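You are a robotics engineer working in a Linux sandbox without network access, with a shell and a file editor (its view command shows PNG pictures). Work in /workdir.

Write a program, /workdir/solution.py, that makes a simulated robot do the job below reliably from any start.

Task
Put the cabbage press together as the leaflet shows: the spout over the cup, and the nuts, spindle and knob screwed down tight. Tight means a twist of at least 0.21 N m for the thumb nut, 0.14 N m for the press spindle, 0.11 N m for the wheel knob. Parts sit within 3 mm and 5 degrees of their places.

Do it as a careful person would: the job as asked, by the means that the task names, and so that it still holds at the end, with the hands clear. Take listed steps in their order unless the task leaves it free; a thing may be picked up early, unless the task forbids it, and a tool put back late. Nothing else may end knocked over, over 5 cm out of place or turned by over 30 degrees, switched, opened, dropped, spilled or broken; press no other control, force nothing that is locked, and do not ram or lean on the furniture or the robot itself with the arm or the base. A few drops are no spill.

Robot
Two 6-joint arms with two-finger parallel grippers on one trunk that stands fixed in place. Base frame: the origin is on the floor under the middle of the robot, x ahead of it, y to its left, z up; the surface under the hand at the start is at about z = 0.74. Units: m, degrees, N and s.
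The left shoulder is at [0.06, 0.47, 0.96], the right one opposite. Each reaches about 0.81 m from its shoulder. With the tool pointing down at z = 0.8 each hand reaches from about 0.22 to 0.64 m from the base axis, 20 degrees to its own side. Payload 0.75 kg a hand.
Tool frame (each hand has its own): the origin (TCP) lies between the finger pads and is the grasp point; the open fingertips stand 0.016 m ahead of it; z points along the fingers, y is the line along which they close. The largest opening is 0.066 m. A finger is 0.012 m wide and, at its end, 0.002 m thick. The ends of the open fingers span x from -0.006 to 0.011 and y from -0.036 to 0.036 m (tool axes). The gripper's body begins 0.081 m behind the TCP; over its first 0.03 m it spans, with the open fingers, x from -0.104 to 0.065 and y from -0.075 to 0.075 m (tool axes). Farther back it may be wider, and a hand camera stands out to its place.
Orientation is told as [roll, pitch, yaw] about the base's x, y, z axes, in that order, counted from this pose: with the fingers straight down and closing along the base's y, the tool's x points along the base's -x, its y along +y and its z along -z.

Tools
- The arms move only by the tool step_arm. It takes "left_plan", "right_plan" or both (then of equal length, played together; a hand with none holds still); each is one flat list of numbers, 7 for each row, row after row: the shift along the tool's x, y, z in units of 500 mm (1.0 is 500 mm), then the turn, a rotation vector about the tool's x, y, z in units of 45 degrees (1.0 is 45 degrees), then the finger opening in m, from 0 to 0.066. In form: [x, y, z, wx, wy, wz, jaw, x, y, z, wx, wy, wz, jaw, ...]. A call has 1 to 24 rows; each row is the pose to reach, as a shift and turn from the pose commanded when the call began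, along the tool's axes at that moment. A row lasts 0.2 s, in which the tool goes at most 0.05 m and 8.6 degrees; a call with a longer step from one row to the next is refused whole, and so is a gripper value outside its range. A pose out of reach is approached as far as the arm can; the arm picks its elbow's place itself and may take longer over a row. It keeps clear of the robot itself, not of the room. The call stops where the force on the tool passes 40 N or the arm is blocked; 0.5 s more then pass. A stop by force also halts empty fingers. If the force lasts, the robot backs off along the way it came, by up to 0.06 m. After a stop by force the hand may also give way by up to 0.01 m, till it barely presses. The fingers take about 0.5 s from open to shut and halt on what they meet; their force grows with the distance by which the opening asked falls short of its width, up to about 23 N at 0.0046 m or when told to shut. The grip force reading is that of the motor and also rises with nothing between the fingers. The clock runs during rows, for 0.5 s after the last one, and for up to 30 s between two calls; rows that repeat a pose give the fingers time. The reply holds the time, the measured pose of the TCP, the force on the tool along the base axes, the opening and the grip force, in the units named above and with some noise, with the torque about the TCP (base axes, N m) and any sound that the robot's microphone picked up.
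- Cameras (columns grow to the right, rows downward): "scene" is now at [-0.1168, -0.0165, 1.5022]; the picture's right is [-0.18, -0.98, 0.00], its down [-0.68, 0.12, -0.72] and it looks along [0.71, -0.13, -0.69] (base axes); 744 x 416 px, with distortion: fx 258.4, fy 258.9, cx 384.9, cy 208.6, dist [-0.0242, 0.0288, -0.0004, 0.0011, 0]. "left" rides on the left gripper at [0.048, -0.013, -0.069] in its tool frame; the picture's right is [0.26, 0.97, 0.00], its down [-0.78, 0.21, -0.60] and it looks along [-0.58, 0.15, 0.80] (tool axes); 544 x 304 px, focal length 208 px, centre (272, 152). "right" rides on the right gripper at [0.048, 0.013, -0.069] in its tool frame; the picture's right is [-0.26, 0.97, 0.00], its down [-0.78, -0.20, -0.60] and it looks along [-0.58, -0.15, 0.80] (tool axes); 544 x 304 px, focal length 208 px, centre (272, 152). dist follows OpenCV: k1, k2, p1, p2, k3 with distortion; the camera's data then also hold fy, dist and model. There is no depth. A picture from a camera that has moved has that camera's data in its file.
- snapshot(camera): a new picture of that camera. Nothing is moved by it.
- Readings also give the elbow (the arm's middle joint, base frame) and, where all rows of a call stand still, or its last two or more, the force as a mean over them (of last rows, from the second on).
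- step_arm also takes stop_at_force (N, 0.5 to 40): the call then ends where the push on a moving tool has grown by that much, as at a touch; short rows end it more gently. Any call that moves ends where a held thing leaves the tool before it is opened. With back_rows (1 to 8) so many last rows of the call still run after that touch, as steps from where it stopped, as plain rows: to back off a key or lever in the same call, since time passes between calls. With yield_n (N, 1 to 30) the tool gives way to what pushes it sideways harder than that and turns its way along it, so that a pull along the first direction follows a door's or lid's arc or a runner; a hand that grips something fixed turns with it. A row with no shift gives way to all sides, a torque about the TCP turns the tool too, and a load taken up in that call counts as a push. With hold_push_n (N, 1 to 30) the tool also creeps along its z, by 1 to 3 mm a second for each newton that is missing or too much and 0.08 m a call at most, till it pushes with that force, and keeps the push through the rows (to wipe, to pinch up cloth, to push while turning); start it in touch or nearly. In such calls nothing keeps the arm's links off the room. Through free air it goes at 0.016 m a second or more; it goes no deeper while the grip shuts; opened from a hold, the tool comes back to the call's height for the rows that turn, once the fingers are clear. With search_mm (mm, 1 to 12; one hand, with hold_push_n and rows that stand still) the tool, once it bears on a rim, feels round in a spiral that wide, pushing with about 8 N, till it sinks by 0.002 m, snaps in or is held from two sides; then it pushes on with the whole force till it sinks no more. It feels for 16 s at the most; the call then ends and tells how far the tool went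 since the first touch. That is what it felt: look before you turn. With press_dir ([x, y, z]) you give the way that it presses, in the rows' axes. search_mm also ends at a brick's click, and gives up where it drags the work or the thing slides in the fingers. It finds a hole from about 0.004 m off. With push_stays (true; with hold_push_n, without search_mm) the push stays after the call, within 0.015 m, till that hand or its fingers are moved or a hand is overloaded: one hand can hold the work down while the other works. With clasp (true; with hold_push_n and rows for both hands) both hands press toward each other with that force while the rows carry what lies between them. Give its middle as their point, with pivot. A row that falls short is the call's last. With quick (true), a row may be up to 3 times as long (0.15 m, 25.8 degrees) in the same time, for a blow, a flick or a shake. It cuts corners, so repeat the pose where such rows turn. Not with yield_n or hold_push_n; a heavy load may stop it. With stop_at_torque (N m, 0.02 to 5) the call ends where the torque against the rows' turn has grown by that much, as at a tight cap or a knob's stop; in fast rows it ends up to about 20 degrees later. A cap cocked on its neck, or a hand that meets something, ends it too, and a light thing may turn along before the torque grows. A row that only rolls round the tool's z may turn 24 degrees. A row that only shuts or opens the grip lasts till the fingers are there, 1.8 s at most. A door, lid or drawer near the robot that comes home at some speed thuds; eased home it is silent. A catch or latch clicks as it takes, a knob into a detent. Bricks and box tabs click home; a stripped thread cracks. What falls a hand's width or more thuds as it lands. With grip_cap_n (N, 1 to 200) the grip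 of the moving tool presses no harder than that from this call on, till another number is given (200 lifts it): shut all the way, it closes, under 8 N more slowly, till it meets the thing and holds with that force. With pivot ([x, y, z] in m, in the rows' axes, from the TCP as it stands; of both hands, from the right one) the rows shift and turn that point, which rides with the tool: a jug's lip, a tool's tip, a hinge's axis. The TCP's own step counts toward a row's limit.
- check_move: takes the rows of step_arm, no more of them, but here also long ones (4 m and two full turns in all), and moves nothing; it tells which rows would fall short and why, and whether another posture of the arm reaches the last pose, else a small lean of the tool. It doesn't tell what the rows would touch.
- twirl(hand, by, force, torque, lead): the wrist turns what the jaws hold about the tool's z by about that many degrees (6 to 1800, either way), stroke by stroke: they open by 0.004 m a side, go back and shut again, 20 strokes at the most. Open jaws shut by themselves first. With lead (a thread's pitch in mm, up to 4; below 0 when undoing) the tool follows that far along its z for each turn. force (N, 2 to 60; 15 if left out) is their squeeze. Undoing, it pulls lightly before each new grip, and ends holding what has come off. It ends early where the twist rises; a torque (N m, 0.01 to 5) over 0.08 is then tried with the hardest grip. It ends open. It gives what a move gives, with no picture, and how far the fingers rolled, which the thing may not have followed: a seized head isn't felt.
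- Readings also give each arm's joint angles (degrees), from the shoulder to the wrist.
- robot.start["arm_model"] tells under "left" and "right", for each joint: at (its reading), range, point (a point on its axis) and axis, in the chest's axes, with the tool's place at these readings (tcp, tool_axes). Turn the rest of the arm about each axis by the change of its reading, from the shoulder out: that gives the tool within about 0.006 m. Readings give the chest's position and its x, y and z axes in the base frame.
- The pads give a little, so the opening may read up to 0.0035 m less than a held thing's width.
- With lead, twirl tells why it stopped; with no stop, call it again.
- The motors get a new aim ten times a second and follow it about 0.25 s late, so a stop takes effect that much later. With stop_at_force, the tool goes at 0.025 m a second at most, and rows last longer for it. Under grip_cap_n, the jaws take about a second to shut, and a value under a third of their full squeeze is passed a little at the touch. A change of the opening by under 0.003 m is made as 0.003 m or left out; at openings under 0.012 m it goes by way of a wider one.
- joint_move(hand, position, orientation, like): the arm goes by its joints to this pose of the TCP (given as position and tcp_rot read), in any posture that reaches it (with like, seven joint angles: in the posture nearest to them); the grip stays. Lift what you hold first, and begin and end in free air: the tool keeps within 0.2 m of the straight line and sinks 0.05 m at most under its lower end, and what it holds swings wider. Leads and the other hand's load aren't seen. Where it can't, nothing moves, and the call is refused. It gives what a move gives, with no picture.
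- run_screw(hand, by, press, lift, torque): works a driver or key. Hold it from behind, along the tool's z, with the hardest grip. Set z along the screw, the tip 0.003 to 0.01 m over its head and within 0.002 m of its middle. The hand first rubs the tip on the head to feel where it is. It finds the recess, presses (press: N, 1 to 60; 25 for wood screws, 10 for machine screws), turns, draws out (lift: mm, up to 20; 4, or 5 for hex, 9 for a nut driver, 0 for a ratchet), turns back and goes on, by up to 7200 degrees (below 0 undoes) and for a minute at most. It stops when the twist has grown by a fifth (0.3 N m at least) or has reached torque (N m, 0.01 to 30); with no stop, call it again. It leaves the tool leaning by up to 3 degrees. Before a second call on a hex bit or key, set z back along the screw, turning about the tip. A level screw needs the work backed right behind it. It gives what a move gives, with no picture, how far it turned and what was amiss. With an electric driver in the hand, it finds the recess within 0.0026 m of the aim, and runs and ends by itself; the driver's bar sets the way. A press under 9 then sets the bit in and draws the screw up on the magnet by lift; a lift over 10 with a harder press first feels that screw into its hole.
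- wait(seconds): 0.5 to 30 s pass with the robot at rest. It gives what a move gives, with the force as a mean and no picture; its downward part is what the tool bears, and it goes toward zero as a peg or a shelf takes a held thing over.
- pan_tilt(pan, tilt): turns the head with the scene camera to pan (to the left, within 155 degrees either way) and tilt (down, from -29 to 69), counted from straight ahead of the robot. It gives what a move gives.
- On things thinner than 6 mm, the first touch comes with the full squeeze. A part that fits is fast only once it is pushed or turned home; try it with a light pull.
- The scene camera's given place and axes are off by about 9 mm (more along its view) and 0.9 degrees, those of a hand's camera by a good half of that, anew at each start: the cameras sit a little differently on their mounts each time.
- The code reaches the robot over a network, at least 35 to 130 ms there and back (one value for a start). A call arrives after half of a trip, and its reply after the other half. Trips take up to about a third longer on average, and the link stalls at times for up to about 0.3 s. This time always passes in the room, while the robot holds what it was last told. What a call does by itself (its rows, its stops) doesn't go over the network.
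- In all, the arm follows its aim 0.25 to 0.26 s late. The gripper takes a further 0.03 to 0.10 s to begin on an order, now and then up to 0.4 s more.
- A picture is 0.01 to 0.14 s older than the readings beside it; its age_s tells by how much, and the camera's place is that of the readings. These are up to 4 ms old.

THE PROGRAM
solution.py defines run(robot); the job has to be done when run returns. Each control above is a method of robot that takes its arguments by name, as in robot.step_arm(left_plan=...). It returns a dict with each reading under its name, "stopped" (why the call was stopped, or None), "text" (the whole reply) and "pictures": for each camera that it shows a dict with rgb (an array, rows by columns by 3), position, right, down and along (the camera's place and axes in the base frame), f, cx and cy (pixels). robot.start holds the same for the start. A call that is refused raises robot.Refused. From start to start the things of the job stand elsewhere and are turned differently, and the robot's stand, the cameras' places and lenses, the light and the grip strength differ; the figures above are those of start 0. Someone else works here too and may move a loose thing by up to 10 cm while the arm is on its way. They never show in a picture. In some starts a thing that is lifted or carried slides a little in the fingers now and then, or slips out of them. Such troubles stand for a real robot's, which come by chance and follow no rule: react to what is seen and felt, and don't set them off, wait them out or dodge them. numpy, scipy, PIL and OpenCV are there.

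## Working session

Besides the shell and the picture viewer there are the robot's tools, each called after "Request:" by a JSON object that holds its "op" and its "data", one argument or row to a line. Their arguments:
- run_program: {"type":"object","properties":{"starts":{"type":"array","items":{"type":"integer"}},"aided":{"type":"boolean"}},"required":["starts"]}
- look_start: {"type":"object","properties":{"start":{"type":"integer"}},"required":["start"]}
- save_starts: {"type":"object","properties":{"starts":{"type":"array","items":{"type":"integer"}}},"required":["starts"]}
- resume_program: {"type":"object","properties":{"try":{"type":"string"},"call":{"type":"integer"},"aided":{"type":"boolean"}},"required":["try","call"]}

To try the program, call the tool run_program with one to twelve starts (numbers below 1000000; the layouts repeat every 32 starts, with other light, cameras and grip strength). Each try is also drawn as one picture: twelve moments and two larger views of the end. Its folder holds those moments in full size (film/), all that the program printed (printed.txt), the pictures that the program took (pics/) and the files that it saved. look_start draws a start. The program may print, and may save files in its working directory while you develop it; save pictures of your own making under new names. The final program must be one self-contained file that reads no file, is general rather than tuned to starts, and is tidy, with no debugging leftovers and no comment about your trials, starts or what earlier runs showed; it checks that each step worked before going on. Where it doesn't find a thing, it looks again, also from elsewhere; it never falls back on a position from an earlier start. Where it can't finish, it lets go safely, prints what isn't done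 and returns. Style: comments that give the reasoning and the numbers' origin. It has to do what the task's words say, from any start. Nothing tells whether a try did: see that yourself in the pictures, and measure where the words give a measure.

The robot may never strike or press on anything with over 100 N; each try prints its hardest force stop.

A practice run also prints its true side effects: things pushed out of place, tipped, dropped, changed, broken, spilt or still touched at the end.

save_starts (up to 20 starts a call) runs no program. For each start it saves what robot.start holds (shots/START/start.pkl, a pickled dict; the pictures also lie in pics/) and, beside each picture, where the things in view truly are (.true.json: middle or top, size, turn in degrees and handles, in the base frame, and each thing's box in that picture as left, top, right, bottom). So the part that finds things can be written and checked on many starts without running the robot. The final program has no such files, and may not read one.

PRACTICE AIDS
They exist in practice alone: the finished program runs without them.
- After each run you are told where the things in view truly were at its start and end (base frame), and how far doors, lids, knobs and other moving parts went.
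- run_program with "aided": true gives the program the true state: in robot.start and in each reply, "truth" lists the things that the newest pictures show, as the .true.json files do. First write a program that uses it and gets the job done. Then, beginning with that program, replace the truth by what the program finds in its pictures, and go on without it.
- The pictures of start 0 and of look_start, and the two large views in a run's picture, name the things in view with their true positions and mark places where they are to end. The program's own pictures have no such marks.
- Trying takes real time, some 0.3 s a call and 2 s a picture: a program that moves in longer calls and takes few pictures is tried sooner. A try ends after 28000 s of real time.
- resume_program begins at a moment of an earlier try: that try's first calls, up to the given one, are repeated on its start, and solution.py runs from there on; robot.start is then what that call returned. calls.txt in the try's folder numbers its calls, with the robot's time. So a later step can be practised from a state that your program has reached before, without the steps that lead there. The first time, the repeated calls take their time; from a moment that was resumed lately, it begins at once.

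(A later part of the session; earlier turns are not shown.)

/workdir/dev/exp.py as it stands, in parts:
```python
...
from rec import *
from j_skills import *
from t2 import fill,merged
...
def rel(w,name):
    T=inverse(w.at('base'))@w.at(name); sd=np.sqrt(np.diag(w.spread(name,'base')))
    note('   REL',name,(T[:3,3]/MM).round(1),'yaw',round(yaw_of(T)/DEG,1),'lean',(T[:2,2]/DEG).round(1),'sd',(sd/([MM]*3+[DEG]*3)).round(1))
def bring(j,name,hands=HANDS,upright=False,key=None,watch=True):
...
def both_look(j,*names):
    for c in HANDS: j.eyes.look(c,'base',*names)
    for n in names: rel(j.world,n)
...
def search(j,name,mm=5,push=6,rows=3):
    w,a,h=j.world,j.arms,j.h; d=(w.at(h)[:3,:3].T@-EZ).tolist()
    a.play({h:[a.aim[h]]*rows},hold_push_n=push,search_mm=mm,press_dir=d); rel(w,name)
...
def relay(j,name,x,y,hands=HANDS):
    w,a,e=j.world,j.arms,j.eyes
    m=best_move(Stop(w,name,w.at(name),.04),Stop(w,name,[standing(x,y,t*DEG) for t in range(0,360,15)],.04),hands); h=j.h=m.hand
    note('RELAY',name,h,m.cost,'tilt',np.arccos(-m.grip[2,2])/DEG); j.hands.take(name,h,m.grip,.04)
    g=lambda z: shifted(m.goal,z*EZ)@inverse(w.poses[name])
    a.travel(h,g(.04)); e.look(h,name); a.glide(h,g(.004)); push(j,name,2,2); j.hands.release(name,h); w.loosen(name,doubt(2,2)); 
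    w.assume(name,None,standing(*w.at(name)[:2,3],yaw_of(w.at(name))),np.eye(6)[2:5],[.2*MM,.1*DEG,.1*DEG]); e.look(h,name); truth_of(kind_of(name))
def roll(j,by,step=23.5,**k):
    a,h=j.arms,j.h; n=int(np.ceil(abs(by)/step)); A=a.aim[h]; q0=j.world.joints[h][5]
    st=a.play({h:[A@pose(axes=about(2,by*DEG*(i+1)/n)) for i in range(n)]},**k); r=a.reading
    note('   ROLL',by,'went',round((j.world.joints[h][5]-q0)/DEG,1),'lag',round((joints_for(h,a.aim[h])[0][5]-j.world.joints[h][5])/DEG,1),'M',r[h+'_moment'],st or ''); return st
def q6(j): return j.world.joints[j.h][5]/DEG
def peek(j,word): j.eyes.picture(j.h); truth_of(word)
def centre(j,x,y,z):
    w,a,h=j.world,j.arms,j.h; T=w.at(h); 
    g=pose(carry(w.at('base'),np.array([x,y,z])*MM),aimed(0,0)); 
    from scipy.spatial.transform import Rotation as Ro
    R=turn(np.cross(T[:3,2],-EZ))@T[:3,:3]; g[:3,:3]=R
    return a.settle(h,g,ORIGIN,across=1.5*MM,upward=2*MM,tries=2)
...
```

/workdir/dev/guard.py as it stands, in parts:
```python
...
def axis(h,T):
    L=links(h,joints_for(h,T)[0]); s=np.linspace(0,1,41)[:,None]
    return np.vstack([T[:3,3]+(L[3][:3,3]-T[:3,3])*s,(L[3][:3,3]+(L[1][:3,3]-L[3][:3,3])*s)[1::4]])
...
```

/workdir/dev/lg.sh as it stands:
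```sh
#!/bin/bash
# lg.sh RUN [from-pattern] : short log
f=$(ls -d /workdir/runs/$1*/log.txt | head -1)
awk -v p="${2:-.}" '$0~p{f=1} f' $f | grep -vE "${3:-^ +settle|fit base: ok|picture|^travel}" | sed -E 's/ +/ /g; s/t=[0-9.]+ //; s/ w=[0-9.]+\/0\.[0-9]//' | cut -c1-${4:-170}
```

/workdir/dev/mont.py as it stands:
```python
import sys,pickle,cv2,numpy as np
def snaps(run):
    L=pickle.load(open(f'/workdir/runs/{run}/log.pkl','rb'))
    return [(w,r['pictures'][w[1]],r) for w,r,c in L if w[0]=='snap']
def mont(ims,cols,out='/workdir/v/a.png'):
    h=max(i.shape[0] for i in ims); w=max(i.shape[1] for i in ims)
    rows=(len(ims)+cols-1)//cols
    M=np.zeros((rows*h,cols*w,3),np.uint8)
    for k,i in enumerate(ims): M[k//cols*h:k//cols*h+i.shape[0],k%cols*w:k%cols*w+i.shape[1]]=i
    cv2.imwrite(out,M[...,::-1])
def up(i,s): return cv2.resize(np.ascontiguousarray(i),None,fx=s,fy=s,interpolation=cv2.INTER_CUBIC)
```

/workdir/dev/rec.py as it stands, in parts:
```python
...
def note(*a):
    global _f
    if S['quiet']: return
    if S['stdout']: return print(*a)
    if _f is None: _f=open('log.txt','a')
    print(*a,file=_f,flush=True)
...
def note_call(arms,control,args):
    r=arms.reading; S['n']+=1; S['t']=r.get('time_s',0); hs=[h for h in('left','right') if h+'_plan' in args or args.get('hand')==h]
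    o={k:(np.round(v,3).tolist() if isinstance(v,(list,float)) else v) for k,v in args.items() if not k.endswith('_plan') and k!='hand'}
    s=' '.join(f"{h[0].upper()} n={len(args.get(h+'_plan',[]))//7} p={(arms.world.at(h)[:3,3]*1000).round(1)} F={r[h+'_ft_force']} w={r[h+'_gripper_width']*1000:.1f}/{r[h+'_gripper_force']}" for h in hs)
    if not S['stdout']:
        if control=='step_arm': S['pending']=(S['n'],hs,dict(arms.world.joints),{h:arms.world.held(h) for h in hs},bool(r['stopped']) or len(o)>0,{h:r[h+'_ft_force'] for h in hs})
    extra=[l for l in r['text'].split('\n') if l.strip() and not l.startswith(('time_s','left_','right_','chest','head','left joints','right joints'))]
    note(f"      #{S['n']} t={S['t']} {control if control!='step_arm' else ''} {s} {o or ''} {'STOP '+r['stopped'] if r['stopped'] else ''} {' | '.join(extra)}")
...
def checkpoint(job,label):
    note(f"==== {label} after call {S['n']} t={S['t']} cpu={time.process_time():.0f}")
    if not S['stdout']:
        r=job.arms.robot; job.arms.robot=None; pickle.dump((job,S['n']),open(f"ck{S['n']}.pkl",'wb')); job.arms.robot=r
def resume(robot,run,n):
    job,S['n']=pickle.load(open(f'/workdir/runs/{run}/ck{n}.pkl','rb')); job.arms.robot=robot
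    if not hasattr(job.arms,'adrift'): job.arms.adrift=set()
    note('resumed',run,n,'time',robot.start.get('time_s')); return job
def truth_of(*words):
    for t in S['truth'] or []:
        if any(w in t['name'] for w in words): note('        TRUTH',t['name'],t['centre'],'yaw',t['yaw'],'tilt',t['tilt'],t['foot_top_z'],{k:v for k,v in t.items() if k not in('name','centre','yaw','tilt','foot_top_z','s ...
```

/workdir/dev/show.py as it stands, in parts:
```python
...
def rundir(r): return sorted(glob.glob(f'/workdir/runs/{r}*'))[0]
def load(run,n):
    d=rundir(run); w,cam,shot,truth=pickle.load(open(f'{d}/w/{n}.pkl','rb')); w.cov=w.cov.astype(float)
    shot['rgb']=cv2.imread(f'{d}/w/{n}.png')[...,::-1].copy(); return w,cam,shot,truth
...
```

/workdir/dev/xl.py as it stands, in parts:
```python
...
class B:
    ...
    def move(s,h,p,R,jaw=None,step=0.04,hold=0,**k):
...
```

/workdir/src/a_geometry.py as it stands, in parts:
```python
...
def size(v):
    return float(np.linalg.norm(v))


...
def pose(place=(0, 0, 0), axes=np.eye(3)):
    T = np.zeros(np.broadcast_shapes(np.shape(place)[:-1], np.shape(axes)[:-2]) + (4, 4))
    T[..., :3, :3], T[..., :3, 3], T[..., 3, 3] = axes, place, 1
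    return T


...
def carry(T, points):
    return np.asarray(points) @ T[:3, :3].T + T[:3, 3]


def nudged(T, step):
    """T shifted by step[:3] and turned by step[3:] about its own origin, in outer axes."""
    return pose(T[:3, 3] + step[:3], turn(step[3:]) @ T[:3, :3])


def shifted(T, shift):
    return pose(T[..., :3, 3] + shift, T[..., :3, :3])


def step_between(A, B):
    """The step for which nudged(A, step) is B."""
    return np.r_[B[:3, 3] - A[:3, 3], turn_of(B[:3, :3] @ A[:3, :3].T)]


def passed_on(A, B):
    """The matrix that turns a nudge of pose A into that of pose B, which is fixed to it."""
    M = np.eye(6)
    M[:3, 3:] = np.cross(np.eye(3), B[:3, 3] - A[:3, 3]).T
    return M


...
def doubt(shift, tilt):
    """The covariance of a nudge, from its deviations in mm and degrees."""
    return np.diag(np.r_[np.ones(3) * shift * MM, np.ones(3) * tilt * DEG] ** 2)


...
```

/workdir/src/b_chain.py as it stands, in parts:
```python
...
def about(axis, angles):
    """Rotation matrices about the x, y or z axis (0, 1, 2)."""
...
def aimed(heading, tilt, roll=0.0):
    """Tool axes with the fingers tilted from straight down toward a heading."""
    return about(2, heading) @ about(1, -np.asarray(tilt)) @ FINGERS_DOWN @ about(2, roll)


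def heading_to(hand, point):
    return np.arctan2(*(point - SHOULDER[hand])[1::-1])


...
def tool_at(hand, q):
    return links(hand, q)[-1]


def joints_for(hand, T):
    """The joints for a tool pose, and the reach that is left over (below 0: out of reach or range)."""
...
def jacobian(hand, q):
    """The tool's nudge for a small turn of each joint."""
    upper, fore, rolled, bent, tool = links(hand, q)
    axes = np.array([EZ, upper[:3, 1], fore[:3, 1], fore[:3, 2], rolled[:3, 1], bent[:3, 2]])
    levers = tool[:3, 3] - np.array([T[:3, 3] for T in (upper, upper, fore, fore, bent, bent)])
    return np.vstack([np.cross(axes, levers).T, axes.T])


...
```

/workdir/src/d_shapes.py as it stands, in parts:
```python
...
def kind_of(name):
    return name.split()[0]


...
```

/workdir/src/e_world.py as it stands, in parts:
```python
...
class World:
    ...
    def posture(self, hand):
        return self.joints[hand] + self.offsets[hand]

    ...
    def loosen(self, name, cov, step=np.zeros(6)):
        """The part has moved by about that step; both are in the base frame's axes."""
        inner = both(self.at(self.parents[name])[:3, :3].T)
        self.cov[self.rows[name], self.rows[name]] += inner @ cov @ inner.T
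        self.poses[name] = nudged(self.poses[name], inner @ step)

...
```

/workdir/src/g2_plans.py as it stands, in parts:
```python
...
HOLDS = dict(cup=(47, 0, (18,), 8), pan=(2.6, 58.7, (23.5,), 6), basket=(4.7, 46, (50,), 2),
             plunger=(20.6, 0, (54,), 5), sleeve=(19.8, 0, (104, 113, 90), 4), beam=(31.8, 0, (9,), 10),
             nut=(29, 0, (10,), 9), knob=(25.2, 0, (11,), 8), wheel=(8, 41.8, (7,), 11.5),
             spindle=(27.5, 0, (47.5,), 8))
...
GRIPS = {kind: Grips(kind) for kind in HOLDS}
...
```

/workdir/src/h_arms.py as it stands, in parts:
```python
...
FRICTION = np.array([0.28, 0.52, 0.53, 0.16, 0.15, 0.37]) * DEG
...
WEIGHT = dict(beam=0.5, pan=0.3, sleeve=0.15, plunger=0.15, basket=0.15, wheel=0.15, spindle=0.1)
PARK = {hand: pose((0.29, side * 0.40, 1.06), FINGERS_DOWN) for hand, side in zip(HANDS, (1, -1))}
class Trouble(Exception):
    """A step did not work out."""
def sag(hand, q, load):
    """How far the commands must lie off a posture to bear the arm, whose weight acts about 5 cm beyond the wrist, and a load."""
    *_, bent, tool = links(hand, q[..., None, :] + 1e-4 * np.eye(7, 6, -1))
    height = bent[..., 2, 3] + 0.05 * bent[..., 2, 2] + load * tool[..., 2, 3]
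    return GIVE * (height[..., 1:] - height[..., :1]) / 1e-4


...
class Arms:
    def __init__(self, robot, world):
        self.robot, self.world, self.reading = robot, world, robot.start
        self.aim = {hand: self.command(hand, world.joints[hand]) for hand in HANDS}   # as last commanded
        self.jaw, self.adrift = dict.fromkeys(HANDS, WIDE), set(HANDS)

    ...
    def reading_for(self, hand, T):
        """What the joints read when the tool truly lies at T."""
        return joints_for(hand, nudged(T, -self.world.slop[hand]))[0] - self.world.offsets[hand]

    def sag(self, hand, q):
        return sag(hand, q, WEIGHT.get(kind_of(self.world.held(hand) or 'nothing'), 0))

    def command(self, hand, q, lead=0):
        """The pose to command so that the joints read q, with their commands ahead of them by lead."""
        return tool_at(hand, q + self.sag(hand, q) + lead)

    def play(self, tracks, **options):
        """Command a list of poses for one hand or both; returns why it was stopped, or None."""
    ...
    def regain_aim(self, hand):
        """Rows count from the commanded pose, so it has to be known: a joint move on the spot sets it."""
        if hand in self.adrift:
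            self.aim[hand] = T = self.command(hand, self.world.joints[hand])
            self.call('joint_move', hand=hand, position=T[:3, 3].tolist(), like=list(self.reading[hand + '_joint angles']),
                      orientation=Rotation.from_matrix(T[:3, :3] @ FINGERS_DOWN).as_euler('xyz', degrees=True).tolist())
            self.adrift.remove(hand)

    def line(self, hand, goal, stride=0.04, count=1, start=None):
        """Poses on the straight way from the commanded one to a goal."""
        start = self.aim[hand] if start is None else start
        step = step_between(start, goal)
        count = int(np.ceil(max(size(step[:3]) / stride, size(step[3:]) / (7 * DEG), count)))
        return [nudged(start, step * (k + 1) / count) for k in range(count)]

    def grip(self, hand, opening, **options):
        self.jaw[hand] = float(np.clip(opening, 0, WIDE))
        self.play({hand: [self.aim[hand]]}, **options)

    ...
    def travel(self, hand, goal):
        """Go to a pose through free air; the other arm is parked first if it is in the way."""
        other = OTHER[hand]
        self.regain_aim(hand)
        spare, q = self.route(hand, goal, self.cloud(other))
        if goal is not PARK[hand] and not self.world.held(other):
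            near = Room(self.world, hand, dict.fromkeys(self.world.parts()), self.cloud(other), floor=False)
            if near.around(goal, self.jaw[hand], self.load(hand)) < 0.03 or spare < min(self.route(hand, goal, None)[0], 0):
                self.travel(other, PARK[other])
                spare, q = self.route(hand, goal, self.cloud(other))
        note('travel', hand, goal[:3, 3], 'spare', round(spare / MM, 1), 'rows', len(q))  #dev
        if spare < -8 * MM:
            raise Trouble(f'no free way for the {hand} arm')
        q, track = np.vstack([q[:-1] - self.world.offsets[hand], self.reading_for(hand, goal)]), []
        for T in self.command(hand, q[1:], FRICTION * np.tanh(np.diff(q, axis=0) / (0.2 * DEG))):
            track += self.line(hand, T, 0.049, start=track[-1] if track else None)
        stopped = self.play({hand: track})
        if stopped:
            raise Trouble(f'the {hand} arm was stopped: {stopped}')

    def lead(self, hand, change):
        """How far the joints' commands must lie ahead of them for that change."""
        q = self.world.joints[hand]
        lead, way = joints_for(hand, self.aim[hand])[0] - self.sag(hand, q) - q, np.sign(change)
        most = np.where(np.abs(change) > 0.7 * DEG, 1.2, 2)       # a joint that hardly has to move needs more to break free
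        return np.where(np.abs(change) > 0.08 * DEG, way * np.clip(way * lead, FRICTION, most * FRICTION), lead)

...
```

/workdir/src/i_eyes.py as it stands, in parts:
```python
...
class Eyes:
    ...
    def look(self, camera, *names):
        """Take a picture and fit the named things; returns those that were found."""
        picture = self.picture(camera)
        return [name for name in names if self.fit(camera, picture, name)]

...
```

```bash
cd /workdir; export OMP_NUM_THREADS=1 OPENBLAS_NUM_THREADS=1; dev/lg.sh 041 . 'fit base: ok|^travel' 220; python dev/show.py 041 $(ls runs/041*/w | grep png | sed 's/.png//' | sort -n | tail -4)
```

```text
resumed 040_start7 398 time 600.5
 #399 picture right
 fit spindle: ok q=0.94 n=116 sur=0 step=[ 0.6 0.4 -0.4 -0.6 -0.1 -0.5]
MOVE spindle right 3.673579238895396
 #400 R n=9 p=[ 586.2 -179.7 807.9] F=[-14.3, -9.9, 1.8] 
 #401 picture right
 fit spindle: ok q=0.99 n=123 sur=1 step=[ 0.1 -0.1 -0.6 0. 0.1 -0.2]
 settle right [ 6.4 -2.3 -26.7] 0.7
 #402 R n=3 p=[ 591. -183. 788.5] F=[-9.3, -5.2, 2.6] 
 settle right [ 1.6 1.1 -7.1] 0.9
 #403 R n=1 p=[ 589.6 -184. 786.7] F=[-14.2, -10.0, 3.0] 
 settle right [ 2.9 2.1 -5.3] 0.2
 #404 R n=1 p=[ 589.2 -183.3 786.7] F=[-11.6, -7.9, 2.3] 
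 settle right [ 3.3 1.4 -5.3] 0.1
 #405 R n=1 p=[ 588.8 -183.4 786.4] F=[-14.0, -8.2, 1.7] 
 settle right [ 3.7 1.5 -5. ] 0.4
 #406 picture right
 fit spindle: ok q=0.96 n=140 sur=1 step=[ 0.5 0.2 -0.1 0.1 0. -0. ]
 settle right [ 6.9 0.3 -24.8] 0.4
 #407 R n=3 p=[ 592.1 -185.2 766.7] F=[-13.2, -8.1, 3.0] 
 settle right [ 3.4 2. -5.1] 0.3
 #408 R n=1 p=[ 592.4 -185.7 766.7] F=[-14.8, -10.4, 2.5] 
 settle right [ 3.1 2.5 -5.1] 0.2
 #409 R n=1 p=[ 592. -184.4 766.6] F=[-14.6, -9.7, 3.1] 
 settle right [ 3.5 1.3 -4.9] 0.2
 #410 R n=1 p=[ 591.8 -184.5 766.4] F=[-10.3, -6.6, 3.0] 
 settle right [ 3.7 1.3 -4.7] 0.2
 #411 picture right
 fit spindle: ok q=0.92 n=169 sur=2 step=[ 0.2 0.2 -0. 0.3 0.2 -0.3]
 #412 R n=1 p=[ 592. -184.8 766.4] F=[-9.7, -4.8, 2.3] w=27.0/33.0 
 #413 R n=4 p=[ 591.2 -184.4 809.3] F=[8.2, 5.5, -5.6] w=27.0/33.1 
 #414 picture right
 fit spindle: ok q=1.03 n=153 sur=1 step=[-1.2 0.1 -1.1 0.7 0. 0.6]
 in hand [-2.3 -1. 5.8 0.2 -0.6 -0.1]
 #415 R n=24 p=[522.8 -3.7 964.2] F=[2.5, 2.6, 3.2] w=26.9/32.6 
 #416 R n=10 p=[430.9 107.5 975. ] F=[0.9, 2.8, 2.9] w=26.9/33.1 
 #417 L n=24 p=[436.5 191.3 979.3] F=[-6.4, 4.1, -0.6] 
 #418 picture left
 fit base: out of sight
 fit spindle: ok q=0.53 n=86 sur=1 step=[ 1.3 0.2 0.2 0.1 -0.2 0.1]
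 #419 picture right
 fit spindle: ok q=1.04 n=153 sur=4 step=[ 0.3 -0. -0.5 -0.4 -0.6 -0.3]
 REL spindle [ -4. -0.3 182.2] yaw 29.5 lean [-0.3 -0.4] sd [0.7 0.6 0.4 0.3 0.4 2.3]
 in hand [-2.2 -1.2 6.6 0.6 -1.2 -0.3]
 settle right [ 4.2 0.6 -16.1] 0.7
 #420 R n=2 p=[432.7 105.5 962.4] F=[0.6, 2.9, 2.7] w=26.9/32.6 
 settle right [ 2.8 1.8 -5.5] 0.6
 #421 R n=1 p=[434.2 105.9 963.2] F=[-6.7, -17.5, -0.7] w=26.9/32.6 
 settle right [ 1.1 1.6 -6.4] 0.2
 #422 R n=1 p=[436.2 106.3 964.3] F=[-4.6, -12.7, -0.4] w=26.9/32.6 
 settle right [-1.1 0.6 -7.6] 0.7
 #423 R n=1 p=[433.9 106.5 965.5] F=[-4.7, -13.8, -1.1] w=26.9/33.0 
 settle right [ 1.3 0.6 -8.7] 0.8
 #424 picture left
 fit spindle: NO q=0.50 n=89 sur=0 step=[-0. -0.1 0. 0. 0.2 -0. ]
 fit spindle: ok q=1.00 n=84 sur=2 step=[-4.1 -1.6 0.4 -0.1 0.2 -0. ]
 #425 picture right
 fit spindle: ok q=0.61 n=161 sur=1 step=[ 0.4 0.6 0.2 0.1 -0. 0.1]
 REL spindle [ -4.9 -1.3 175.4] yaw 29.6 lean [ 0.2 -0.7] sd [0.6 0.5 0.4 0.3 0.4 2.4]
 in hand [-1.7 -0.9 2.8 0.5 -1. -0.3]
 settle right [ 5.1 1.5 -18.3] 0.8
 #426 R n=2 p=[437.3 107.9 956.1] F=[-5.4, -15.2, 1.0] w=26.9/32.7 
 settle right [ 1.5 -0.3 -9.2] 1.0
 #427 R n=1 p=[438.1 108.2 957.2] F=[-7.3, -17.8, -0.7] w=26.9/33.6 
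 settle right [ 0.4 -0.4 -10.4] 0.7
 #428 R n=1 p=[438.2 108.2 957.3] F=[-6.5, -17.0, 0.1] w=26.9/33.3 
 settle right [ 0.3 -0.4 -10.5] 0.7
 #429 R n=1 p=[439.1 107.5 957.1] F=[-5.9, -14.2, -0.9] w=26.9/33.3 
 settle right [ -0.6 0.3 -10.2] 0.7
 #430 picture left
 fit spindle: ok q=1.04 n=80 sur=1 step=[-0. -0.1 -0.3 0. -0.1 -0. ]
 #431 picture right
 fit spindle: ok q=0.71 n=161 sur=2 step=[ 0.2 0.1 0. -0.4 -0.1 0. ]
 REL spindle [ 0.9 -0.3 167. ] yaw 29.9 lean [-0.4 -0.5] sd [0.5 0.5 0.3 0.3 0.3 2.4]
 TRUTH press spindle [0.447, 0.109, 0.946] yaw -19.0 tilt 1 [0.904, 0.987] 
==== hover after call 431 cpu=3
 #432 R n=3 p=[440.7 108.7 941. ] F=[-3.8, -9.5, -0.2] w=26.9/33.2 {'hold_push_n': 5, 'search_mm': 4, 'press_dir': [0.938, -0.02, 0.347]} STOP stopped in row 3 (right hand): the force on the tool passed its limit at 40 N
 REL spindle [ 3.3 0.2 151.2] yaw 29.1 lean [-1.3 0.3] sd [0.5 0.6 0.4 0.3 0.3 2.4]
 #433 picture left
 fit base: out of sight
 fit spindle: ok q=0.75 n=81 sur=2 step=[-0.4 0. -0. -0. -0.2 0.1]
 #434 picture right
 fit spindle: ok q=0.85 n=156 sur=2 step=[-0. 0.1 0.1 -0.2 0.5 0. ]
 REL spindle [ 2.8 -0.1 151.2] yaw 29.1 lean [-1.2 0.4] sd [0.5 0.5 0.3 0.2 0.3 2.3]
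 TRUTH press spindle [0.447, 0.11, 0.932] yaw -22.0 tilt 0 [0.891, 0.973] 
==== in after call 434 cpu=4
 #435 R n=1 p=[440.3 108.3 941.1] F=[-2.3, -6.5, 0.6] stops so far: 1, the hardest at 40 N
 #436 R n=4 p=[418.7 103.8 984.8] F=[7.3, 17.6, -3.8] stops so far: 1, the hardest at 40 N
 #437 picture left
 fit base: out of sight
 fit spindle: ok q=0.99 n=99 sur=4 step=[-1.4 -1.3 -0. -0.4 0.9 -0.1]
 #438 picture right
 fit spindle: ok q=0.83 n=105 sur=5 step=[-0.2 1.4 -0.3 0.6 -0.1 -0.1]
 REL spindle [ 1.2 0. 151.1] yaw 28.8 lean [-0.4 0.2] sd [0.5 0.5 0.4 0.4 0.4 2.5]
 TRUTH press spindle [0.447, 0.109, 0.932] yaw -22.0 tilt 0 [0.891, 0.973] 
 TRUTH press base [0.42, 0.109, 0.823] yaw -90.0 tilt 0 [0.74, 0.907] 
==== spindle after call 438 cpu=4
```

View /workdir/v/a.png

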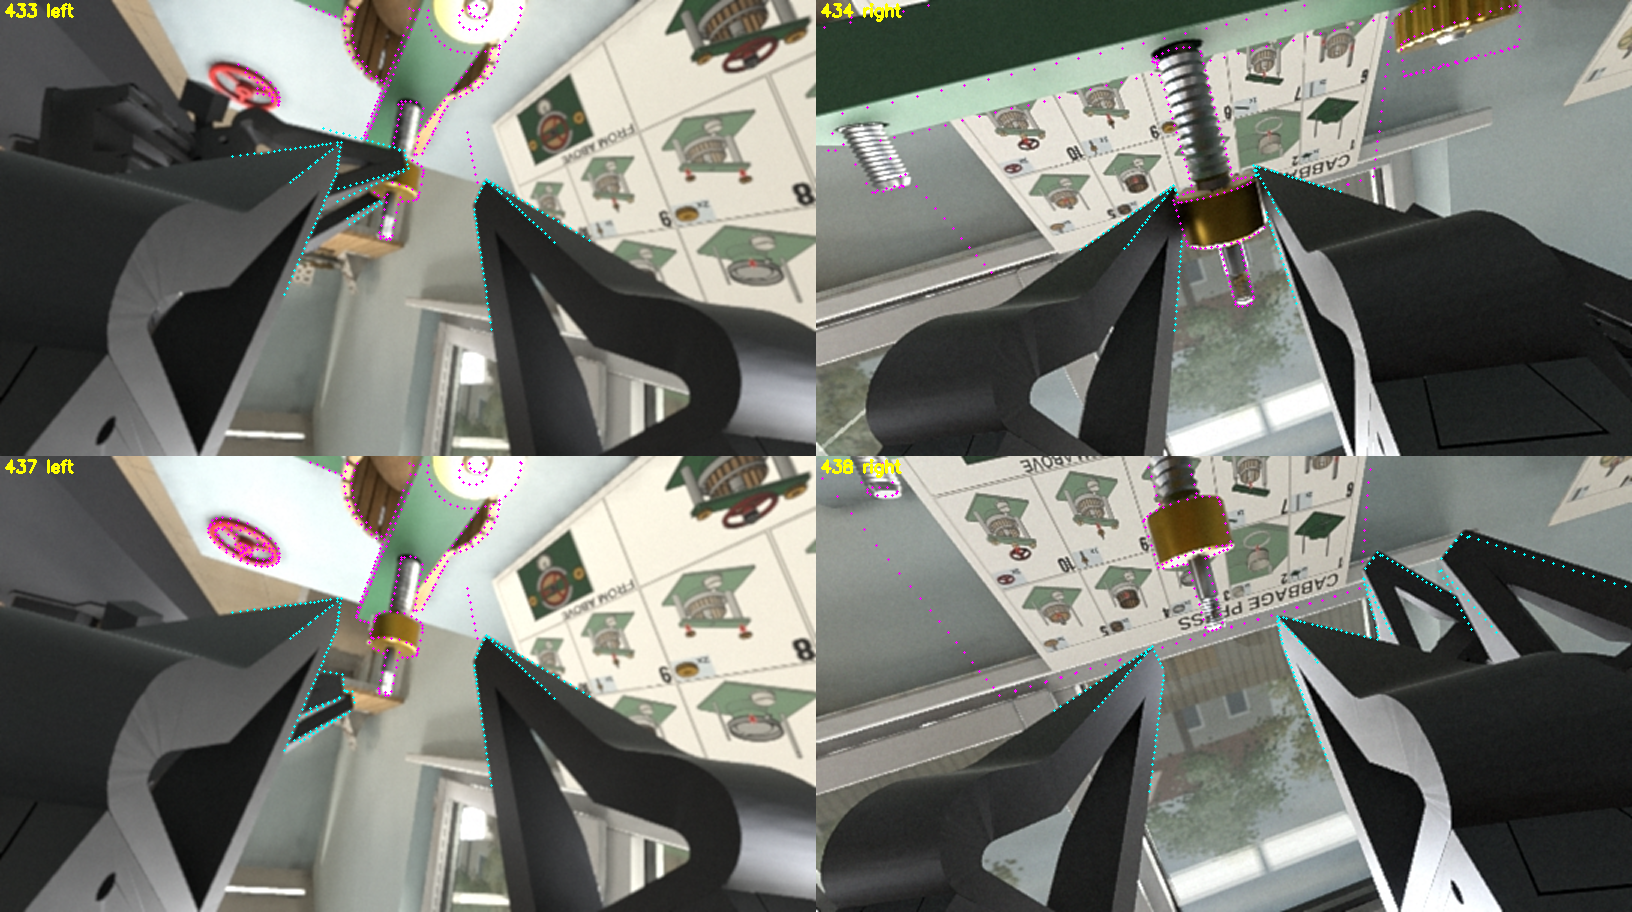

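```bash
cd /workdir; export OMP_NUM_THREADS=1 OPENBLAS_NUM_THREADS=1; cat > dev/lags.py <<'E'
import sys; sys.path[:0]=['/workdir/dev','/workdir/src']
from show import *
def rows(run):
    f=open(rundir(run)+'/lag.pkl','rb')
    while True:
        try: yield pickle.load(f)
        except EOFError: return
if __name__=='__main__':
  last={}
  for n,hs,q,held,flag,F,aim in rows(sys.argv[1]):
    for h in hs:
        c=joints_for(h,aim[h])[0]; lead=c-q[h]-sag(h,q[h],WEIGHT.get(kind_of(held[h] or 'x'),0))
        if int(sys.argv[2])<=n<=int(sys.argv[3]): print(n,h[0],'q',(q[h]/DEG).round(0)[:5],'moved',((q[h]-last.get(h,q[h]))/DEG).round(2)[:5],'lead',(lead/DEG).round(2)[:5],'*' if flag else '')
        last[h]=q[h]
E
python dev/lags.py 041 400 429
```

```text
400 r q [ 33.  55.  52. -16.  67.] moved [0. 0. 0. 0. 0.] lead [ 0.23  2.04 -2.23 -0.66  0.36] 
402 r q [ 33.  57.  51. -16.  65.] moved [-0.53  2.18 -0.36 -0.32 -2.02] lead [-0.12  2.36 -2.69 -0.59  0.8 ] 
403 r q [ 33.  57.  51. -16.  65.] moved [ 0.14  0.27 -0.18 -0.42  0.59] lead [ 0.3   2.09 -2.51 -0.3   0.54] 
404 r q [ 33.  57.  51. -17.  65.] moved [ 0.11  0.03 -0.05 -0.09  0.07] lead [ 0.22  2.05 -2.45 -0.2   0.59] 
405 r q [ 33.  57.  51. -16.  65.] moved [-0.13 -0.03  0.04  0.48  0.01] lead [-0.24  2.08 -2.49 -0.21  0.58] 
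407 r q [ 32.  60.  51. -16.  63.] moved [-0.34  2.21 -0.41 -0.29 -2.1 ] lead [-0.19  2.39 -3.18 -0.42  0.76] 
408 r q [ 32.  60.  51. -17.  63.] moved [ 0.02  0.06 -0.08 -0.26  0.09] lead [ 0.34  2.32 -3.08 -0.27  0.99] 
409 r q [ 33.  60.  50. -17.  64.] moved [ 0.21  0.19 -0.32 -0.26  0.28] lead [ 0.2   2.14 -2.76  0.05  0.71] 
410 r q [ 32.  60.  50. -16.  64.] moved [-0.11 -0.03  0.04  0.42 -0.04] lead [-0.31  2.17 -2.79  0.06  0.87] 
412 r q [ 32.  60.  50. -16.  64.] moved [-0.11 -0.01 -0.05  0.27 -0.02] lead [-0.2   2.18 -2.75 -0.22  0.89] 
413 r q [ 32.  56.  50. -15.  68.] moved [ 0.   -4.33  0.02  0.84  3.9 ] lead [-0.2   0.12 -1.74 -0.06  0.46] 
415 r q [ 57.  49.  47. -53.  66.] moved [ 24.88  -6.28  -3.25 -38.03  -1.94] lead [ 0.05  1.81 -0.5  -0.91 -0.3 ] 
416 r q [ 69.  50.  52. -73.  55.] moved [ 12.15   0.62   5.35 -19.75 -10.9 ] lead [-0.06  1.57 -0.24 -0.74 -0.27] 
417 l q [-25.  11. 102. -39.  54.] moved [0. 0. 0. 0. 0.] lead [-0.27  0.57 -0.34 -0.56 -0.39] 
420 r q [ 69.  50.  54. -74.  54.] moved [-0.27  0.48  1.19 -0.55 -0.78] lead [-0.46  1.67 -0.29 -0.6  -0.53] 
421 r q [ 69.  51.  53. -74.  54.] moved [-0.11  0.19 -0.4  -0.1  -0.05] lead [-0.53  1.48 -0.96 -0.62 -0.6 ] 
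422 r q [ 69.  51.  53. -74.  53.] moved [-0.21  0.01 -0.04 -0.39 -0.48] lead [-0.4   1.48 -1.34 -0.24 -0.12] 
423 r q [ 69.  51.  53. -74.  54.] moved [ 0.29  0.04 -0.41  0.54  0.75] lead [ 0.13  1.44 -1.03 -0.29 -0.42] 
426 r q [ 69.  52.  53. -75.  53.] moved [-0.31  1.08 -0.05 -1.27 -0.88] lead [-0.39  1.69 -1.48 -0.3  -0.26] 
427 r q [ 69.  52.  53. -75.  53.] moved [-0.05  0.07 -0.23 -0.12 -0.02] lead [-0.45  1.61 -1.26 -0.29 -0.33] 
428 r q [ 69.  52.  53. -75.  53.] moved [-0.01  0.   -0.03  0.02 -0.  ] lead [-0.51  1.61 -1.24 -0.29 -0.39] 
429 r q [ 69.  52.  53. -75.  53.] moved [-0.09 -0.    0.04 -0.03 -0.  ] lead [-0.47  1.61 -1.28 -0.27 -0.44] 
```

```bash
cd /workdir; export OMP_NUM_THREADS=1 OPENBLAS_NUM_THREADS=1; cat > solution.py <<'E'
import sys; sys.path.insert(0,'/workdir/dev')
from exp import *
def run(robot):
    j=resume(robot,'041_start7',438); w=j.world; a=j.arms; name='spindle'
    a.travel('right',PARK['right']); h=j.h='left'
    p=carry(w.at('base'),np.array([0,0,.207])); a.jaw[h]=.046
    T=pose(p,aimed(heading_to(h,p),0)); q=joints_for(h,T)[0]; note(q/DEG); q[5]=-155*DEG; T=tool_at(h,q)
    a.travel(h,shifted(T,.035*EZ)); j.eyes.look(h,'base','beam',name); centre(j,0,0,207); j.eyes.look(h,'base','beam',name); checkpoint(j,'over')
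    for k in range(3):
        a.grip(h,0); st=roll(j,20,stop_at_torque=.3) or roll(j,290,stop_at_torque=.15); peek(j,'spindle')
        a.grip(h,.046); a.regain_aim(h); roll(j,-158-q6(j)); 
        z=[t for t in S['truth'] if 'spindle' in t['name']][0]['foot_top_z'][0]
        centre(j,0,0,(z-.74)*1000+55.5); checkpoint(j,'stroke')
E
```

```text
(no output)
```

Request:
{"op": "resume_program", "data": {
  "try": "041_start7",
  "call": 438,
  "aided": true
}}

```text
start 7: the program ran to its end; ended at 717 s after 31 calls; force stops 0; side effects: none; picture: runs/042_start7/film.png
truly, at the start (base frame, m): juice cup middle [0.356, 0.288, 0.753], turned 63.0 degrees; juice pan middle [0.335, 0.474, 0.755], turned -17.0 degrees; slatted press basket middle [0.497, 0.325, 0.771], turned 174.0 degrees; press plunger middle [0.276, -0.071, 0.772], turned -90.0 degrees; column sleeve middle [0.506, -0.073, 0.812], turned -83.0 degrees; column sleeve middle [0.513, -0.128, 0.812], turned -83.0 degrees; cross beam middle [0.367, -0.142, 0.748], turned -93.0 degrees; hand wheel middle [0.269, -0.186, 0.747], turned -107.0 degrees; thumb nut middle [0.559, 0.132, 0.747], turned 41.0 degrees; thumb nut middle [0.244, 0.024, 0.747], turned -93.0 degrees; press spindle middle [0.593, -0.195, 0.753], turned 23.0 degrees; wheel knob middle [0.266, 0.339, 0.751], turned 47.0 degrees; press base middle [0.419, 0.11, 0.823], turned -90.0 degrees; peg board middle [0.514, -0.133, 0.758], turned -83.0 degrees; press leaflet middle [0.706, 0.134, 0.873], turned -91.0 degrees; red dip pot middle [0.52, 0.57, 0.762], turned -90.0 degrees
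truly, at the end (base frame, m): juice cup middle [0.368, 0.11, 0.767], turned 45.0 degrees; juice pan middle [0.435, 0.11, 0.795], turned -90.0 degrees; slatted press basket middle [0.445, 0.11, 0.821], turned 91.0 degrees; press plunger middle [0.446, 0.108, 0.827], turned -60.0 degrees; column sleeve middle [0.445, 0.195, 0.814], turned -147.0 degrees; column sleeve middle [0.445, 0.025, 0.814], turned -45.0 degrees; cross beam middle [0.446, 0.11, 0.883], turned -90.0 degrees; hand wheel middle [0.269, -0.186, 0.747], turned -107.0 degrees; thumb nut middle [0.445, 0.195, 0.898], turned -150.0 degrees; press spindle middle [0.446, 0.11, 0.922], turned 140.0 degrees; wheel knob middle [0.266, 0.339, 0.751], turned 47.0 degrees; press base middle [0.419, 0.11, 0.823], turned -90.0 degrees; press leaflet middle [0.706, 0.134, 0.873], turned -91.0 degrees; peg board middle [0.511, -0.132, 0.758], turned -82.0 degrees
```

```bash
cd /workdir; export OMP_NUM_THREADS=1 OPENBLAS_NUM_THREADS=1; dev/lg.sh 042 . 'fit base: ok|picture' 200 | sed 's/stops so far.*//'; python dev/lags.py 042 439 444
```

```text
resumed 041_start7 438 time 661.1
 #439 joint_move R n=0 p=[417. 106. 975.2] F=[6.0, 18.0, -2.5] {'position': [0.428, 0.094, 1.003], 'like': [70.7, 47.8, 0.0, 55.8, -76.2, 56.2, 94.0], 'orientation': [4.818, -72.378, 7.673]} 
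travel right [ 0.29 -0.4 1.06] spare 2.0 rows 19
 #440 R n=18 p=[ 289.8 -398.5 1060.5] F=[5.6, 2.6, 3.7] 
[-42.773 37.427 55.477 0. 87.096 0. ]
travel left [0.448 0.111 0.982] spare 1.7 rows 32
 #441 L n=24 p=[ 449. 143.4 1043.2] F=[-10.3, 7.7, -3.9] 
 #442 L n=24 p=[ 451.5 115.3 1040.9] F=[-11.1, 11.6, -6.1] 
 #443 L n=7 p=[449.6 110.8 978. ] F=[14.2, -13.9, 1.8] 
 fit beam: ok q=0.59 n=52 sur=0 step=[-0.2 -0. -0. -0.1 -0. -0.1]
 fit spindle: ok q=0.70 n=99 sur=2 step=[-0.3 -0.6 -0. 0.1 -0.1 -0.1]
 settle left [ -1.4 -0.6 -31. ] 0.6
 #445 L n=3 p=[448.2 111.4 943.6] F=[12.5, -12.6, 1.1] 
 settle left [ 0.3 -0.8 3.6] 0.5
 #446 L n=1 p=[447.3 110.5 946.4] F=[0.9, -1.6, -3.8] 
 settle left [1.2 0.1 0.8] 0.1
 fit beam: ok q=0.58 n=49 sur=0 step=[-0.1 -0. -0.1 -0. -0.1 -0.1]
 fit spindle: ok q=0.78 n=127 sur=2 step=[-0.5 -0.1 -0.2 0.1 0.3 0. ]
==== over after call 447 cpu=1
 #448 L n=1 p=[448.5 110.1 948.2] F=[2.7, -1.3, 0.4] w=26.7/32.9 
 #449 L n=1 p=[448.5 110.3 949.8] F=[-1.6, 3.2, -0.8] w=26.7/32.6 {'stop_at_torque': 0.3} 
 ROLL 20 went 19.5 lag 0.8 M [-0.03, -0.08, 0.07] 
 #450 L n=13 p=[448.5 109.1 952.1] F=[0.7, 0.0, -2.0] w=26.7/32.8 {'stop_at_torque': 0.15} 
 ROLL 290 went 290.0 lag 0.8 M [0.04, 0.1, 0.09] 
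 TRUTH press spindle [0.446, 0.109, 0.936] yaw 35.0 tilt 0 [0.895, 0.977] 
 #452 L n=1 p=[449.8 108.1 952.1] F=[10.6, -8.9, 0.3] 
 #453 L n=14 p=[449.7 107.6 952.2] F=[11.7, -9.9, 1.6] 
 ROLL -311.57494232487727 went -310.6 lag -0.6 M [0.16, 0.0, -0.13] 
 settle left [-1.3 3. -1.6] 1.0
 #454 L n=1 p=[448. 109.8 952.1] F=[1.4, -2.3, 2.8] 
 settle left [ 0.3 0.8 -1.4] 0.3
==== stroke after call 454 cpu=1
 #455 L n=1 p=[448.6 110.6 951.9] F=[-2.0, 0.6, 1.5] w=26.4/33.6 
 #456 L n=1 p=[448.6 110.7 951.6] F=[-3.5, 1.3, -0.2] w=26.4/33.3 {'stop_at_torque': 0.3} 
 ROLL 20 went 19.6 lag 0.6 M [0.12, 0.19, 0.14] 
 #457 L n=13 p=[448.3 110.2 946.9] F=[4.9, -4.2, 0.1] w=26.2/32.9 {'stop_at_torque': 0.15} 
 ROLL 290 went 289.7 lag 0.9 M [0.21, -0.13, 0.15] 
 TRUTH press spindle [0.446, 0.11, 0.927] yaw 87.0 tilt 0 [0.886, 0.968] 
 #459 L n=1 p=[447.5 111.2 945.3] F=[-3.9, 3.0, -1.0] 
 #460 L n=14 p=[448.2 111.9 946.8] F=[-2.6, 1.6, 0.0] 
 ROLL -311.32846293058435 went -310.6 lag -0.6 M [-0.08, -0.04, -0.11] 
 settle left [ 0.3 -1.3 -5.1] 0.7
 #461 L n=1 p=[447.7 110.9 938.9] F=[9.8, -10.3, 0.7] 
 settle left [ 0.7 -0.2 2.8] 0.6
 #462 L n=1 p=[449.6 110.3 941.4] F=[2.2, -2.1, -3.9] 
 settle left [-1.2 0.4 0.3] 0.2
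==== stroke after call 462 cpu=2
 #463 L n=1 p=[449. 109.6 941.9] F=[-2.3, 0.5, -0.4] w=26.9/32.8 
 #464 L n=1 p=[448.8 109.6 941.6] F=[5.0, -5.4, 0.2] w=26.9/33.3 {'stop_at_torque': 0.3} 
 ROLL 20 went 19.3 lag 0.9 M [0.11, 0.05, 0.12] 
 #465 L n=13 p=[449. 109.8 937.1] F=[6.5, -7.4, -2.4] w=26.9/32.8 {'stop_at_torque': 0.15} 
 ROLL 290 went 290.0 lag 0.9 M [0.18, 0.05, 0.15] 
 TRUTH press spindle [0.446, 0.11, 0.922] yaw 140.0 tilt 0 [0.881, 0.963] 
 #467 L n=1 p=[450. 110.1 940.9] F=[0.2, -1.5, -5.1] 
 #468 L n=14 p=[450.6 109.6 943.4] F=[1.2, -1.2, -2.3] 
 ROLL -310.89807251832883 went -310.1 lag -0.6 M [-0.11, -0.03, -0.12] 
 settle left [-2.2 1. -6.8] 0.6
 #469 L n=1 p=[448.6 110.4 936.4] F=[11.4, -10.5, 0.6] 
 settle left [-0.1 0.2 0.3] 0.3
==== stroke after call 469 cpu=2
440 r q [ 17. -22. 112.   0.  92.] moved [0. 0. 0. 0. 0.] lead [-0.52 -0.23  0.35  0.16  0.36] 
441 l q [-34.  23.  65. -17.  83.] moved [0. 0. 0. 0. 0.] lead [-0.27  0.92 -0.95 -0.05  0.51] 
442 l q [-42.  39.  36.   0. 104.] moved [ -8.78  15.88 -29.37  17.12  21.3 ] lead [-0.28  0.45 -0.24  0.13 -0.01] 
443 l q [-44.  39.  48.   4.  94.] moved [-2.   -0.24 12.54  4.14 -9.9 ] lead [-0.14 -1.05  0.61  0.   -0.18] 
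```

```bash
cd /workdir; export OMP_NUM_THREADS=1 OPENBLAS_NUM_THREADS=1; mkdir -p bak/c5; cp src/*.py bak/c5/; python - <<'E'
p='src/h_arms.py'; s=open(p).read()
a=s.index("    def lead(self, hand, change):")
s=s[:a]+'''    def lead(self, hand):
        """How far the joints' commands now lie ahead of them, beyond what is reckoned with."""
        q = self.world.joints[hand]
        return joints_for(hand, self.aim[hand])[0] - self.sag(hand, q) - q

    def learn(self, hand, way):
        """After a move through free air, what friction does not explain of the lead is an error of the sag."""
        lead = self.lead(hand)
        excess = np.where(np.abs(way) > 0.9, lead - FRICTION * way, lead - np.clip(lead, -FRICTION, FRICTION))
        self.bias[hand] = np.clip(self.bias[hand] + excess, -3 * DEG, 3 * DEG)

    def urge(self, hand, change):
        """The lead for that change: to the edge of the friction in its direction, for the joints that have to move."""
        return np.where(np.abs(change) > 0.08 * DEG, np.sign(change) * FRICTION, np.clip(self.lead(hand), -FRICTION, FRICTION))

    def straight(self, hand, goal, stride):
        """The commands for a straight way to a near pose."""
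        q, end = self.world.joints[hand], self.reading_for(hand, goal)
        lead = self.urge(hand, end - q)
        track = self.line(hand, self.command(hand, end, lead), stride, start=self.command(hand, q, lead))
        return self.line(hand, track[0], 0.049) + track[1:]

    def glide(self, hand, goal, stride=0.012, free=False, **options):
        """Go straight to a near pose; free tells that nothing is touched there."""
        before = self.world.joints[hand]
        stopped = self.play({hand: self.straight(hand, goal, stride)}, **options)
        if free and stopped:
            raise Trouble(f'the {hand} hand was stopped: {stopped}')
        if free:
            self.learn(hand, np.tanh((self.world.joints[hand] - before) / (0.25 * DEG)))
        return stopped

    def settle(self, hand, goal, point=np.zeros(3), across=1.3 * MM, upward=2.5 * MM, tries=4):
        """Work against the joints' friction till a point of the tool lies where the goal pose has it."""
        for attempt in range(tries + 1):
            tool, q = self.world.at(hand), self.world.joints[hand]
            miss, turned = carry(goal, point) - carry(tool, point), size(step_between(tool, goal)[3:])
            rough = abs(miss[2]) > upward or size(miss[:2]) > 3 * MM or turned > 1.5 * DEG
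            note('   settle', hand, (miss / MM).round(1), round(turned / DEG, 1), (self.bias[hand] / DEG).round(1))  #dev
            if attempt == tries or not rough and size(miss[:2]) < across:
                return miss
            if rough:
                self.glide(hand, goal, free=True)
            else:                        # waist and wrist pitch stick least, so they do the last millimetres
                J = (passed_on(tool, pose(carry(tool, point))) @ jacobian(hand, q))[:2] * [1, 0, 0, 0, 1, 0]
                change = J.T @ np.linalg.solve(J @ J.T + 0.03 ** 2 * np.eye(2), miss[:2])
                self.glide(hand, nudged(tool_at(hand, self.world.posture(hand) + change), self.world.slop[hand]), free=True)
'''
s=s.replace('''        self.robot, self.world, self.reading = robot, world, robot.start
''','''        self.robot, self.world, self.reading = robot, world, robot.start
        self.bias = {hand: np.zeros(6) for hand in HANDS}
''')
s=s.replace("        return sag(hand, q, WEIGHT.get(kind_of(self.world.held(hand) or 'nothing'), 0))","        return sag(hand, q, WEIGHT.get(kind_of(self.world.held(hand) or 'nothing'), 0)) + self.bias[hand]")
s=s.replace('''        for T in self.command(hand, q[1:], FRICTION * np.tanh(np.diff(q, axis=0) / (0.2 * DEG))):
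            track += self.line(hand, T, 0.049, start=track[-1] if track else None)
        stopped = self.play({hand: track})
        if stopped:
            raise Trouble(f'the {hand} arm was stopped: {stopped}')
''','''        ways = np.tanh(np.diff(q, axis=0) / (0.2 * DEG))
        for T in self.command(hand, q[1:], FRICTION * ways):
            track += self.line(hand, T, 0.049, start=track[-1] if track else None)
        stopped = self.play({hand: track})
        if stopped:
            raise Trouble(f'the {hand} arm was stopped: {stopped}')
        self.learn(hand, ways[-1])
''')
open(p,'w').write(s)
p='dev/rec.py'; s=open(p).read()
s=s.replace("    if not hasattr(job.arms,'adrift'): job.arms.adrift=set()\n","    if not hasattr(job.arms,'bias'): job.arms.bias={h:np.zeros(6) for h in('left','right')}\n")
s=s.replace("""'left joints','right joints'))]""","""'left joints','right joints','stops so far'))]""")
open(p,'w').write(s)
E
cat > src/k_screws.py <<'E'
from j_skills import *

# ----------------------------------------------------------------------------
# Screwing down, by strokes of the wrist's roll with the fingers upright on the part's axis.
# ----------------------------------------------------------------------------

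# Pitch and length of each thread in mm, from the parts' descent, and the task's twist in N m.
Thread = namedtuple('Thread', 'pitch length tight')
THREADS = dict(nut=Thread(1.25, 8, 0.21), spindle=Thread(6, 31, 0.14), knob=Thread(1.25, 8, 0.11))
STROKE = 158 * DEG                       # to either side of the roll's middle
MARGIN = 0.075                           # N m beyond the twist asked: twice the noise of its reading


def upright(hand, point, roll=0.0):
    """The pose with the fingers straight down at a point and the wrist's roll at that angle."""
    return pose(point, aimed(heading_to(hand, point), 0, roll))


class Screws:
    def __init__(self, arms, eyes):
        self.arms, self.eyes, self.world = arms, eyes, arms.world

    def twist(self, hand):
        """The clockwise torque that the wrist holds; it includes the roll's own friction."""
        return self.arms.reading[hand + '_moment'][2]

    def roll(self, hand, angle, pitch=0.0, stride=23.5 * DEG, **options):
        count = int(np.ceil(abs(angle) / stride))
        track = [self.arms.aim[hand] @ pose(EZ * pitch * MM * part / (2 * np.pi), about(2, part))
                 for part in angle * np.arange(1, count + 1) / count]
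        stopped = self.arms.play({hand: track}, **options)
        note('   ROLL', round(angle / DEG), 'at', round(self.world.joints[hand][5] / DEG), 'M', self.twist(hand), stopped or '')  #dev
        return stopped

    def grip_pose(self, hand, name, seat):
        """Over the thread's axis, with the wrist wound back and the fingertips clear of what the part comes down on."""
        _, _, (height, *_), ahead = HOLDS[kind_of(name)]
        seat = self.world.at('base') @ seat
        z = max(self.world.at(name)[2, 3] + (height + ahead) * MM, seat[2, 3] + 21 * MM)
        return upright(hand, np.r_[seat[:2, 3], z], -STROKE + self.world.offsets[hand][5])

    def stroke(self, hand, name, seat, slow):
        """Grip and turn as far as the wrist goes; True if the twist rose on the way."""
        arms, world, thread = self.arms, self.world, THREADS[kind_of(name)]
        arms.settle(hand, self.grip_pose(hand, name, seat), across=1.5 * MM, upward=2 * MM, tries=3)
        arms.grip(hand, 0)
        if abs(world.opening[hand] - GRIPS[kind_of(name)].width) > 4 * MM:
            raise Trouble(f'the grip on the {name} is {world.opening[hand] / MM:.0f} mm wide')
        # A slight push keeps the part on its thread. The first row takes up the roll's friction, which is no twist.
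        arms.aim[hand], before = arms.aim[hand], world.joints[hand][5]
        first = [arms.aim[hand] @ pose(3 * MM * EZ, about(2, 6 * DEG))]
        stopped = arms.play({hand: first}) or self.roll(hand, STROKE - world.joints[hand][5], thread.pitch,
                                                        (10 if slow else 23.5) * DEG, stop_at_torque=0.12)
        if stopped and 'torque' not in stopped:
            raise Trouble(f'turning the {name}: {stopped}')
        turns = (world.joints[hand][5] - before) / (2 * np.pi)
        world.loosen(name, doubt(np.array([0.2, 0.2, 0.3 * thread.pitch]), 0.2), np.r_[0, 0, -turns * thread.pitch * MM, 0, 0, 0])
        return bool(stopped)

    def finish(self, hand, name, friction):
        """Small turns till the twist is reached; False if the wrist comes to its end first, or the twist falls again."""
        wanted = THREADS[kind_of(name)].tight + MARGIN + friction
        for _ in range(14):
            if self.twist(hand) >= wanted:
                return True
            if self.world.joints[hand][5] > STROKE + 4 * DEG:
                break
            self.roll(hand, np.clip((wanted - self.twist(hand)) / 0.012, 3, 8) * DEG)
        return False

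    def screw(self, name, seat, hand):
        arms, world, eyes, thread = self.arms, self.world, self.eyes, THREADS[kind_of(name)]
        opening, frictions = GRIPS[kind_of(name)].width + 17 * MM, []
        arms.travel(OTHER[hand], PARK[OTHER[hand]])          # the camera's bracket sweeps a wide circle
        arms.jaw[hand] = opening
        arms.travel(hand, shifted(self.grip_pose(hand, name, seat), 0.03 * EZ))
        for _ in range(int(thread.length / thread.pitch * np.pi / STROKE) + 5):
            eyes.look(hand, 'base', 'beam', name)
            left = (world.at(name) - world.at('base') @ seat)[2, 3]
            note('   LEFT', name, round(left / MM, 1)); truth_of(kind_of(name))  #dev
            tight = self.stroke(hand, name, seat, slow=left < (thread.pitch + 1.2) * MM)
            if tight:
                tight = self.finish(hand, name, np.median(frictions) if frictions else 0.14)
            else:
                frictions.append(self.twist(hand))
            arms.grip(hand, opening)
            arms.regain_aim(hand)
            if tight:
                break
            self.roll(hand, -STROKE - world.joints[hand][5])
        arms.glide(hand, shifted(world.at(hand), 0.04 * EZ), free=True)
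        if not tight:
            raise Trouble(f'the {name} did not get tight')
E
sed -i 's/^from j_skills import \*/from k_screws import */' dev/exp.py
cat > solution.py <<'E'
import sys; sys.path.insert(0,'/workdir/dev')
from exp import *
def run(robot):
    j=resume(robot,'042_start7',469); w=j.world; a=j.arms; name='spindle'; h='left'
    w.loosen(name,doubt(.3,.3),np.r_[0,0,-.010,0,0,0]); sc=Screws(a,j.eyes)
    sc.screw(name,pose((0,0,.120)),h); j.eyes.look(h,'base','beam',name); rel(w,name); truth_of('spindle','plunger','beam'); checkpoint(j,'spindle tight')
    relay(j,'wheel',.30,-.17,('right',))
    name='wheel'; h=bring(j,name,('right',)); both_look(j,name); truth_of('wheel'); checkpoint(j,'hover')
    search(j,name,4,4); both_look(j,name); truth_of('wheel'); checkpoint(j,'in')
E
```

```text
(no output)
```

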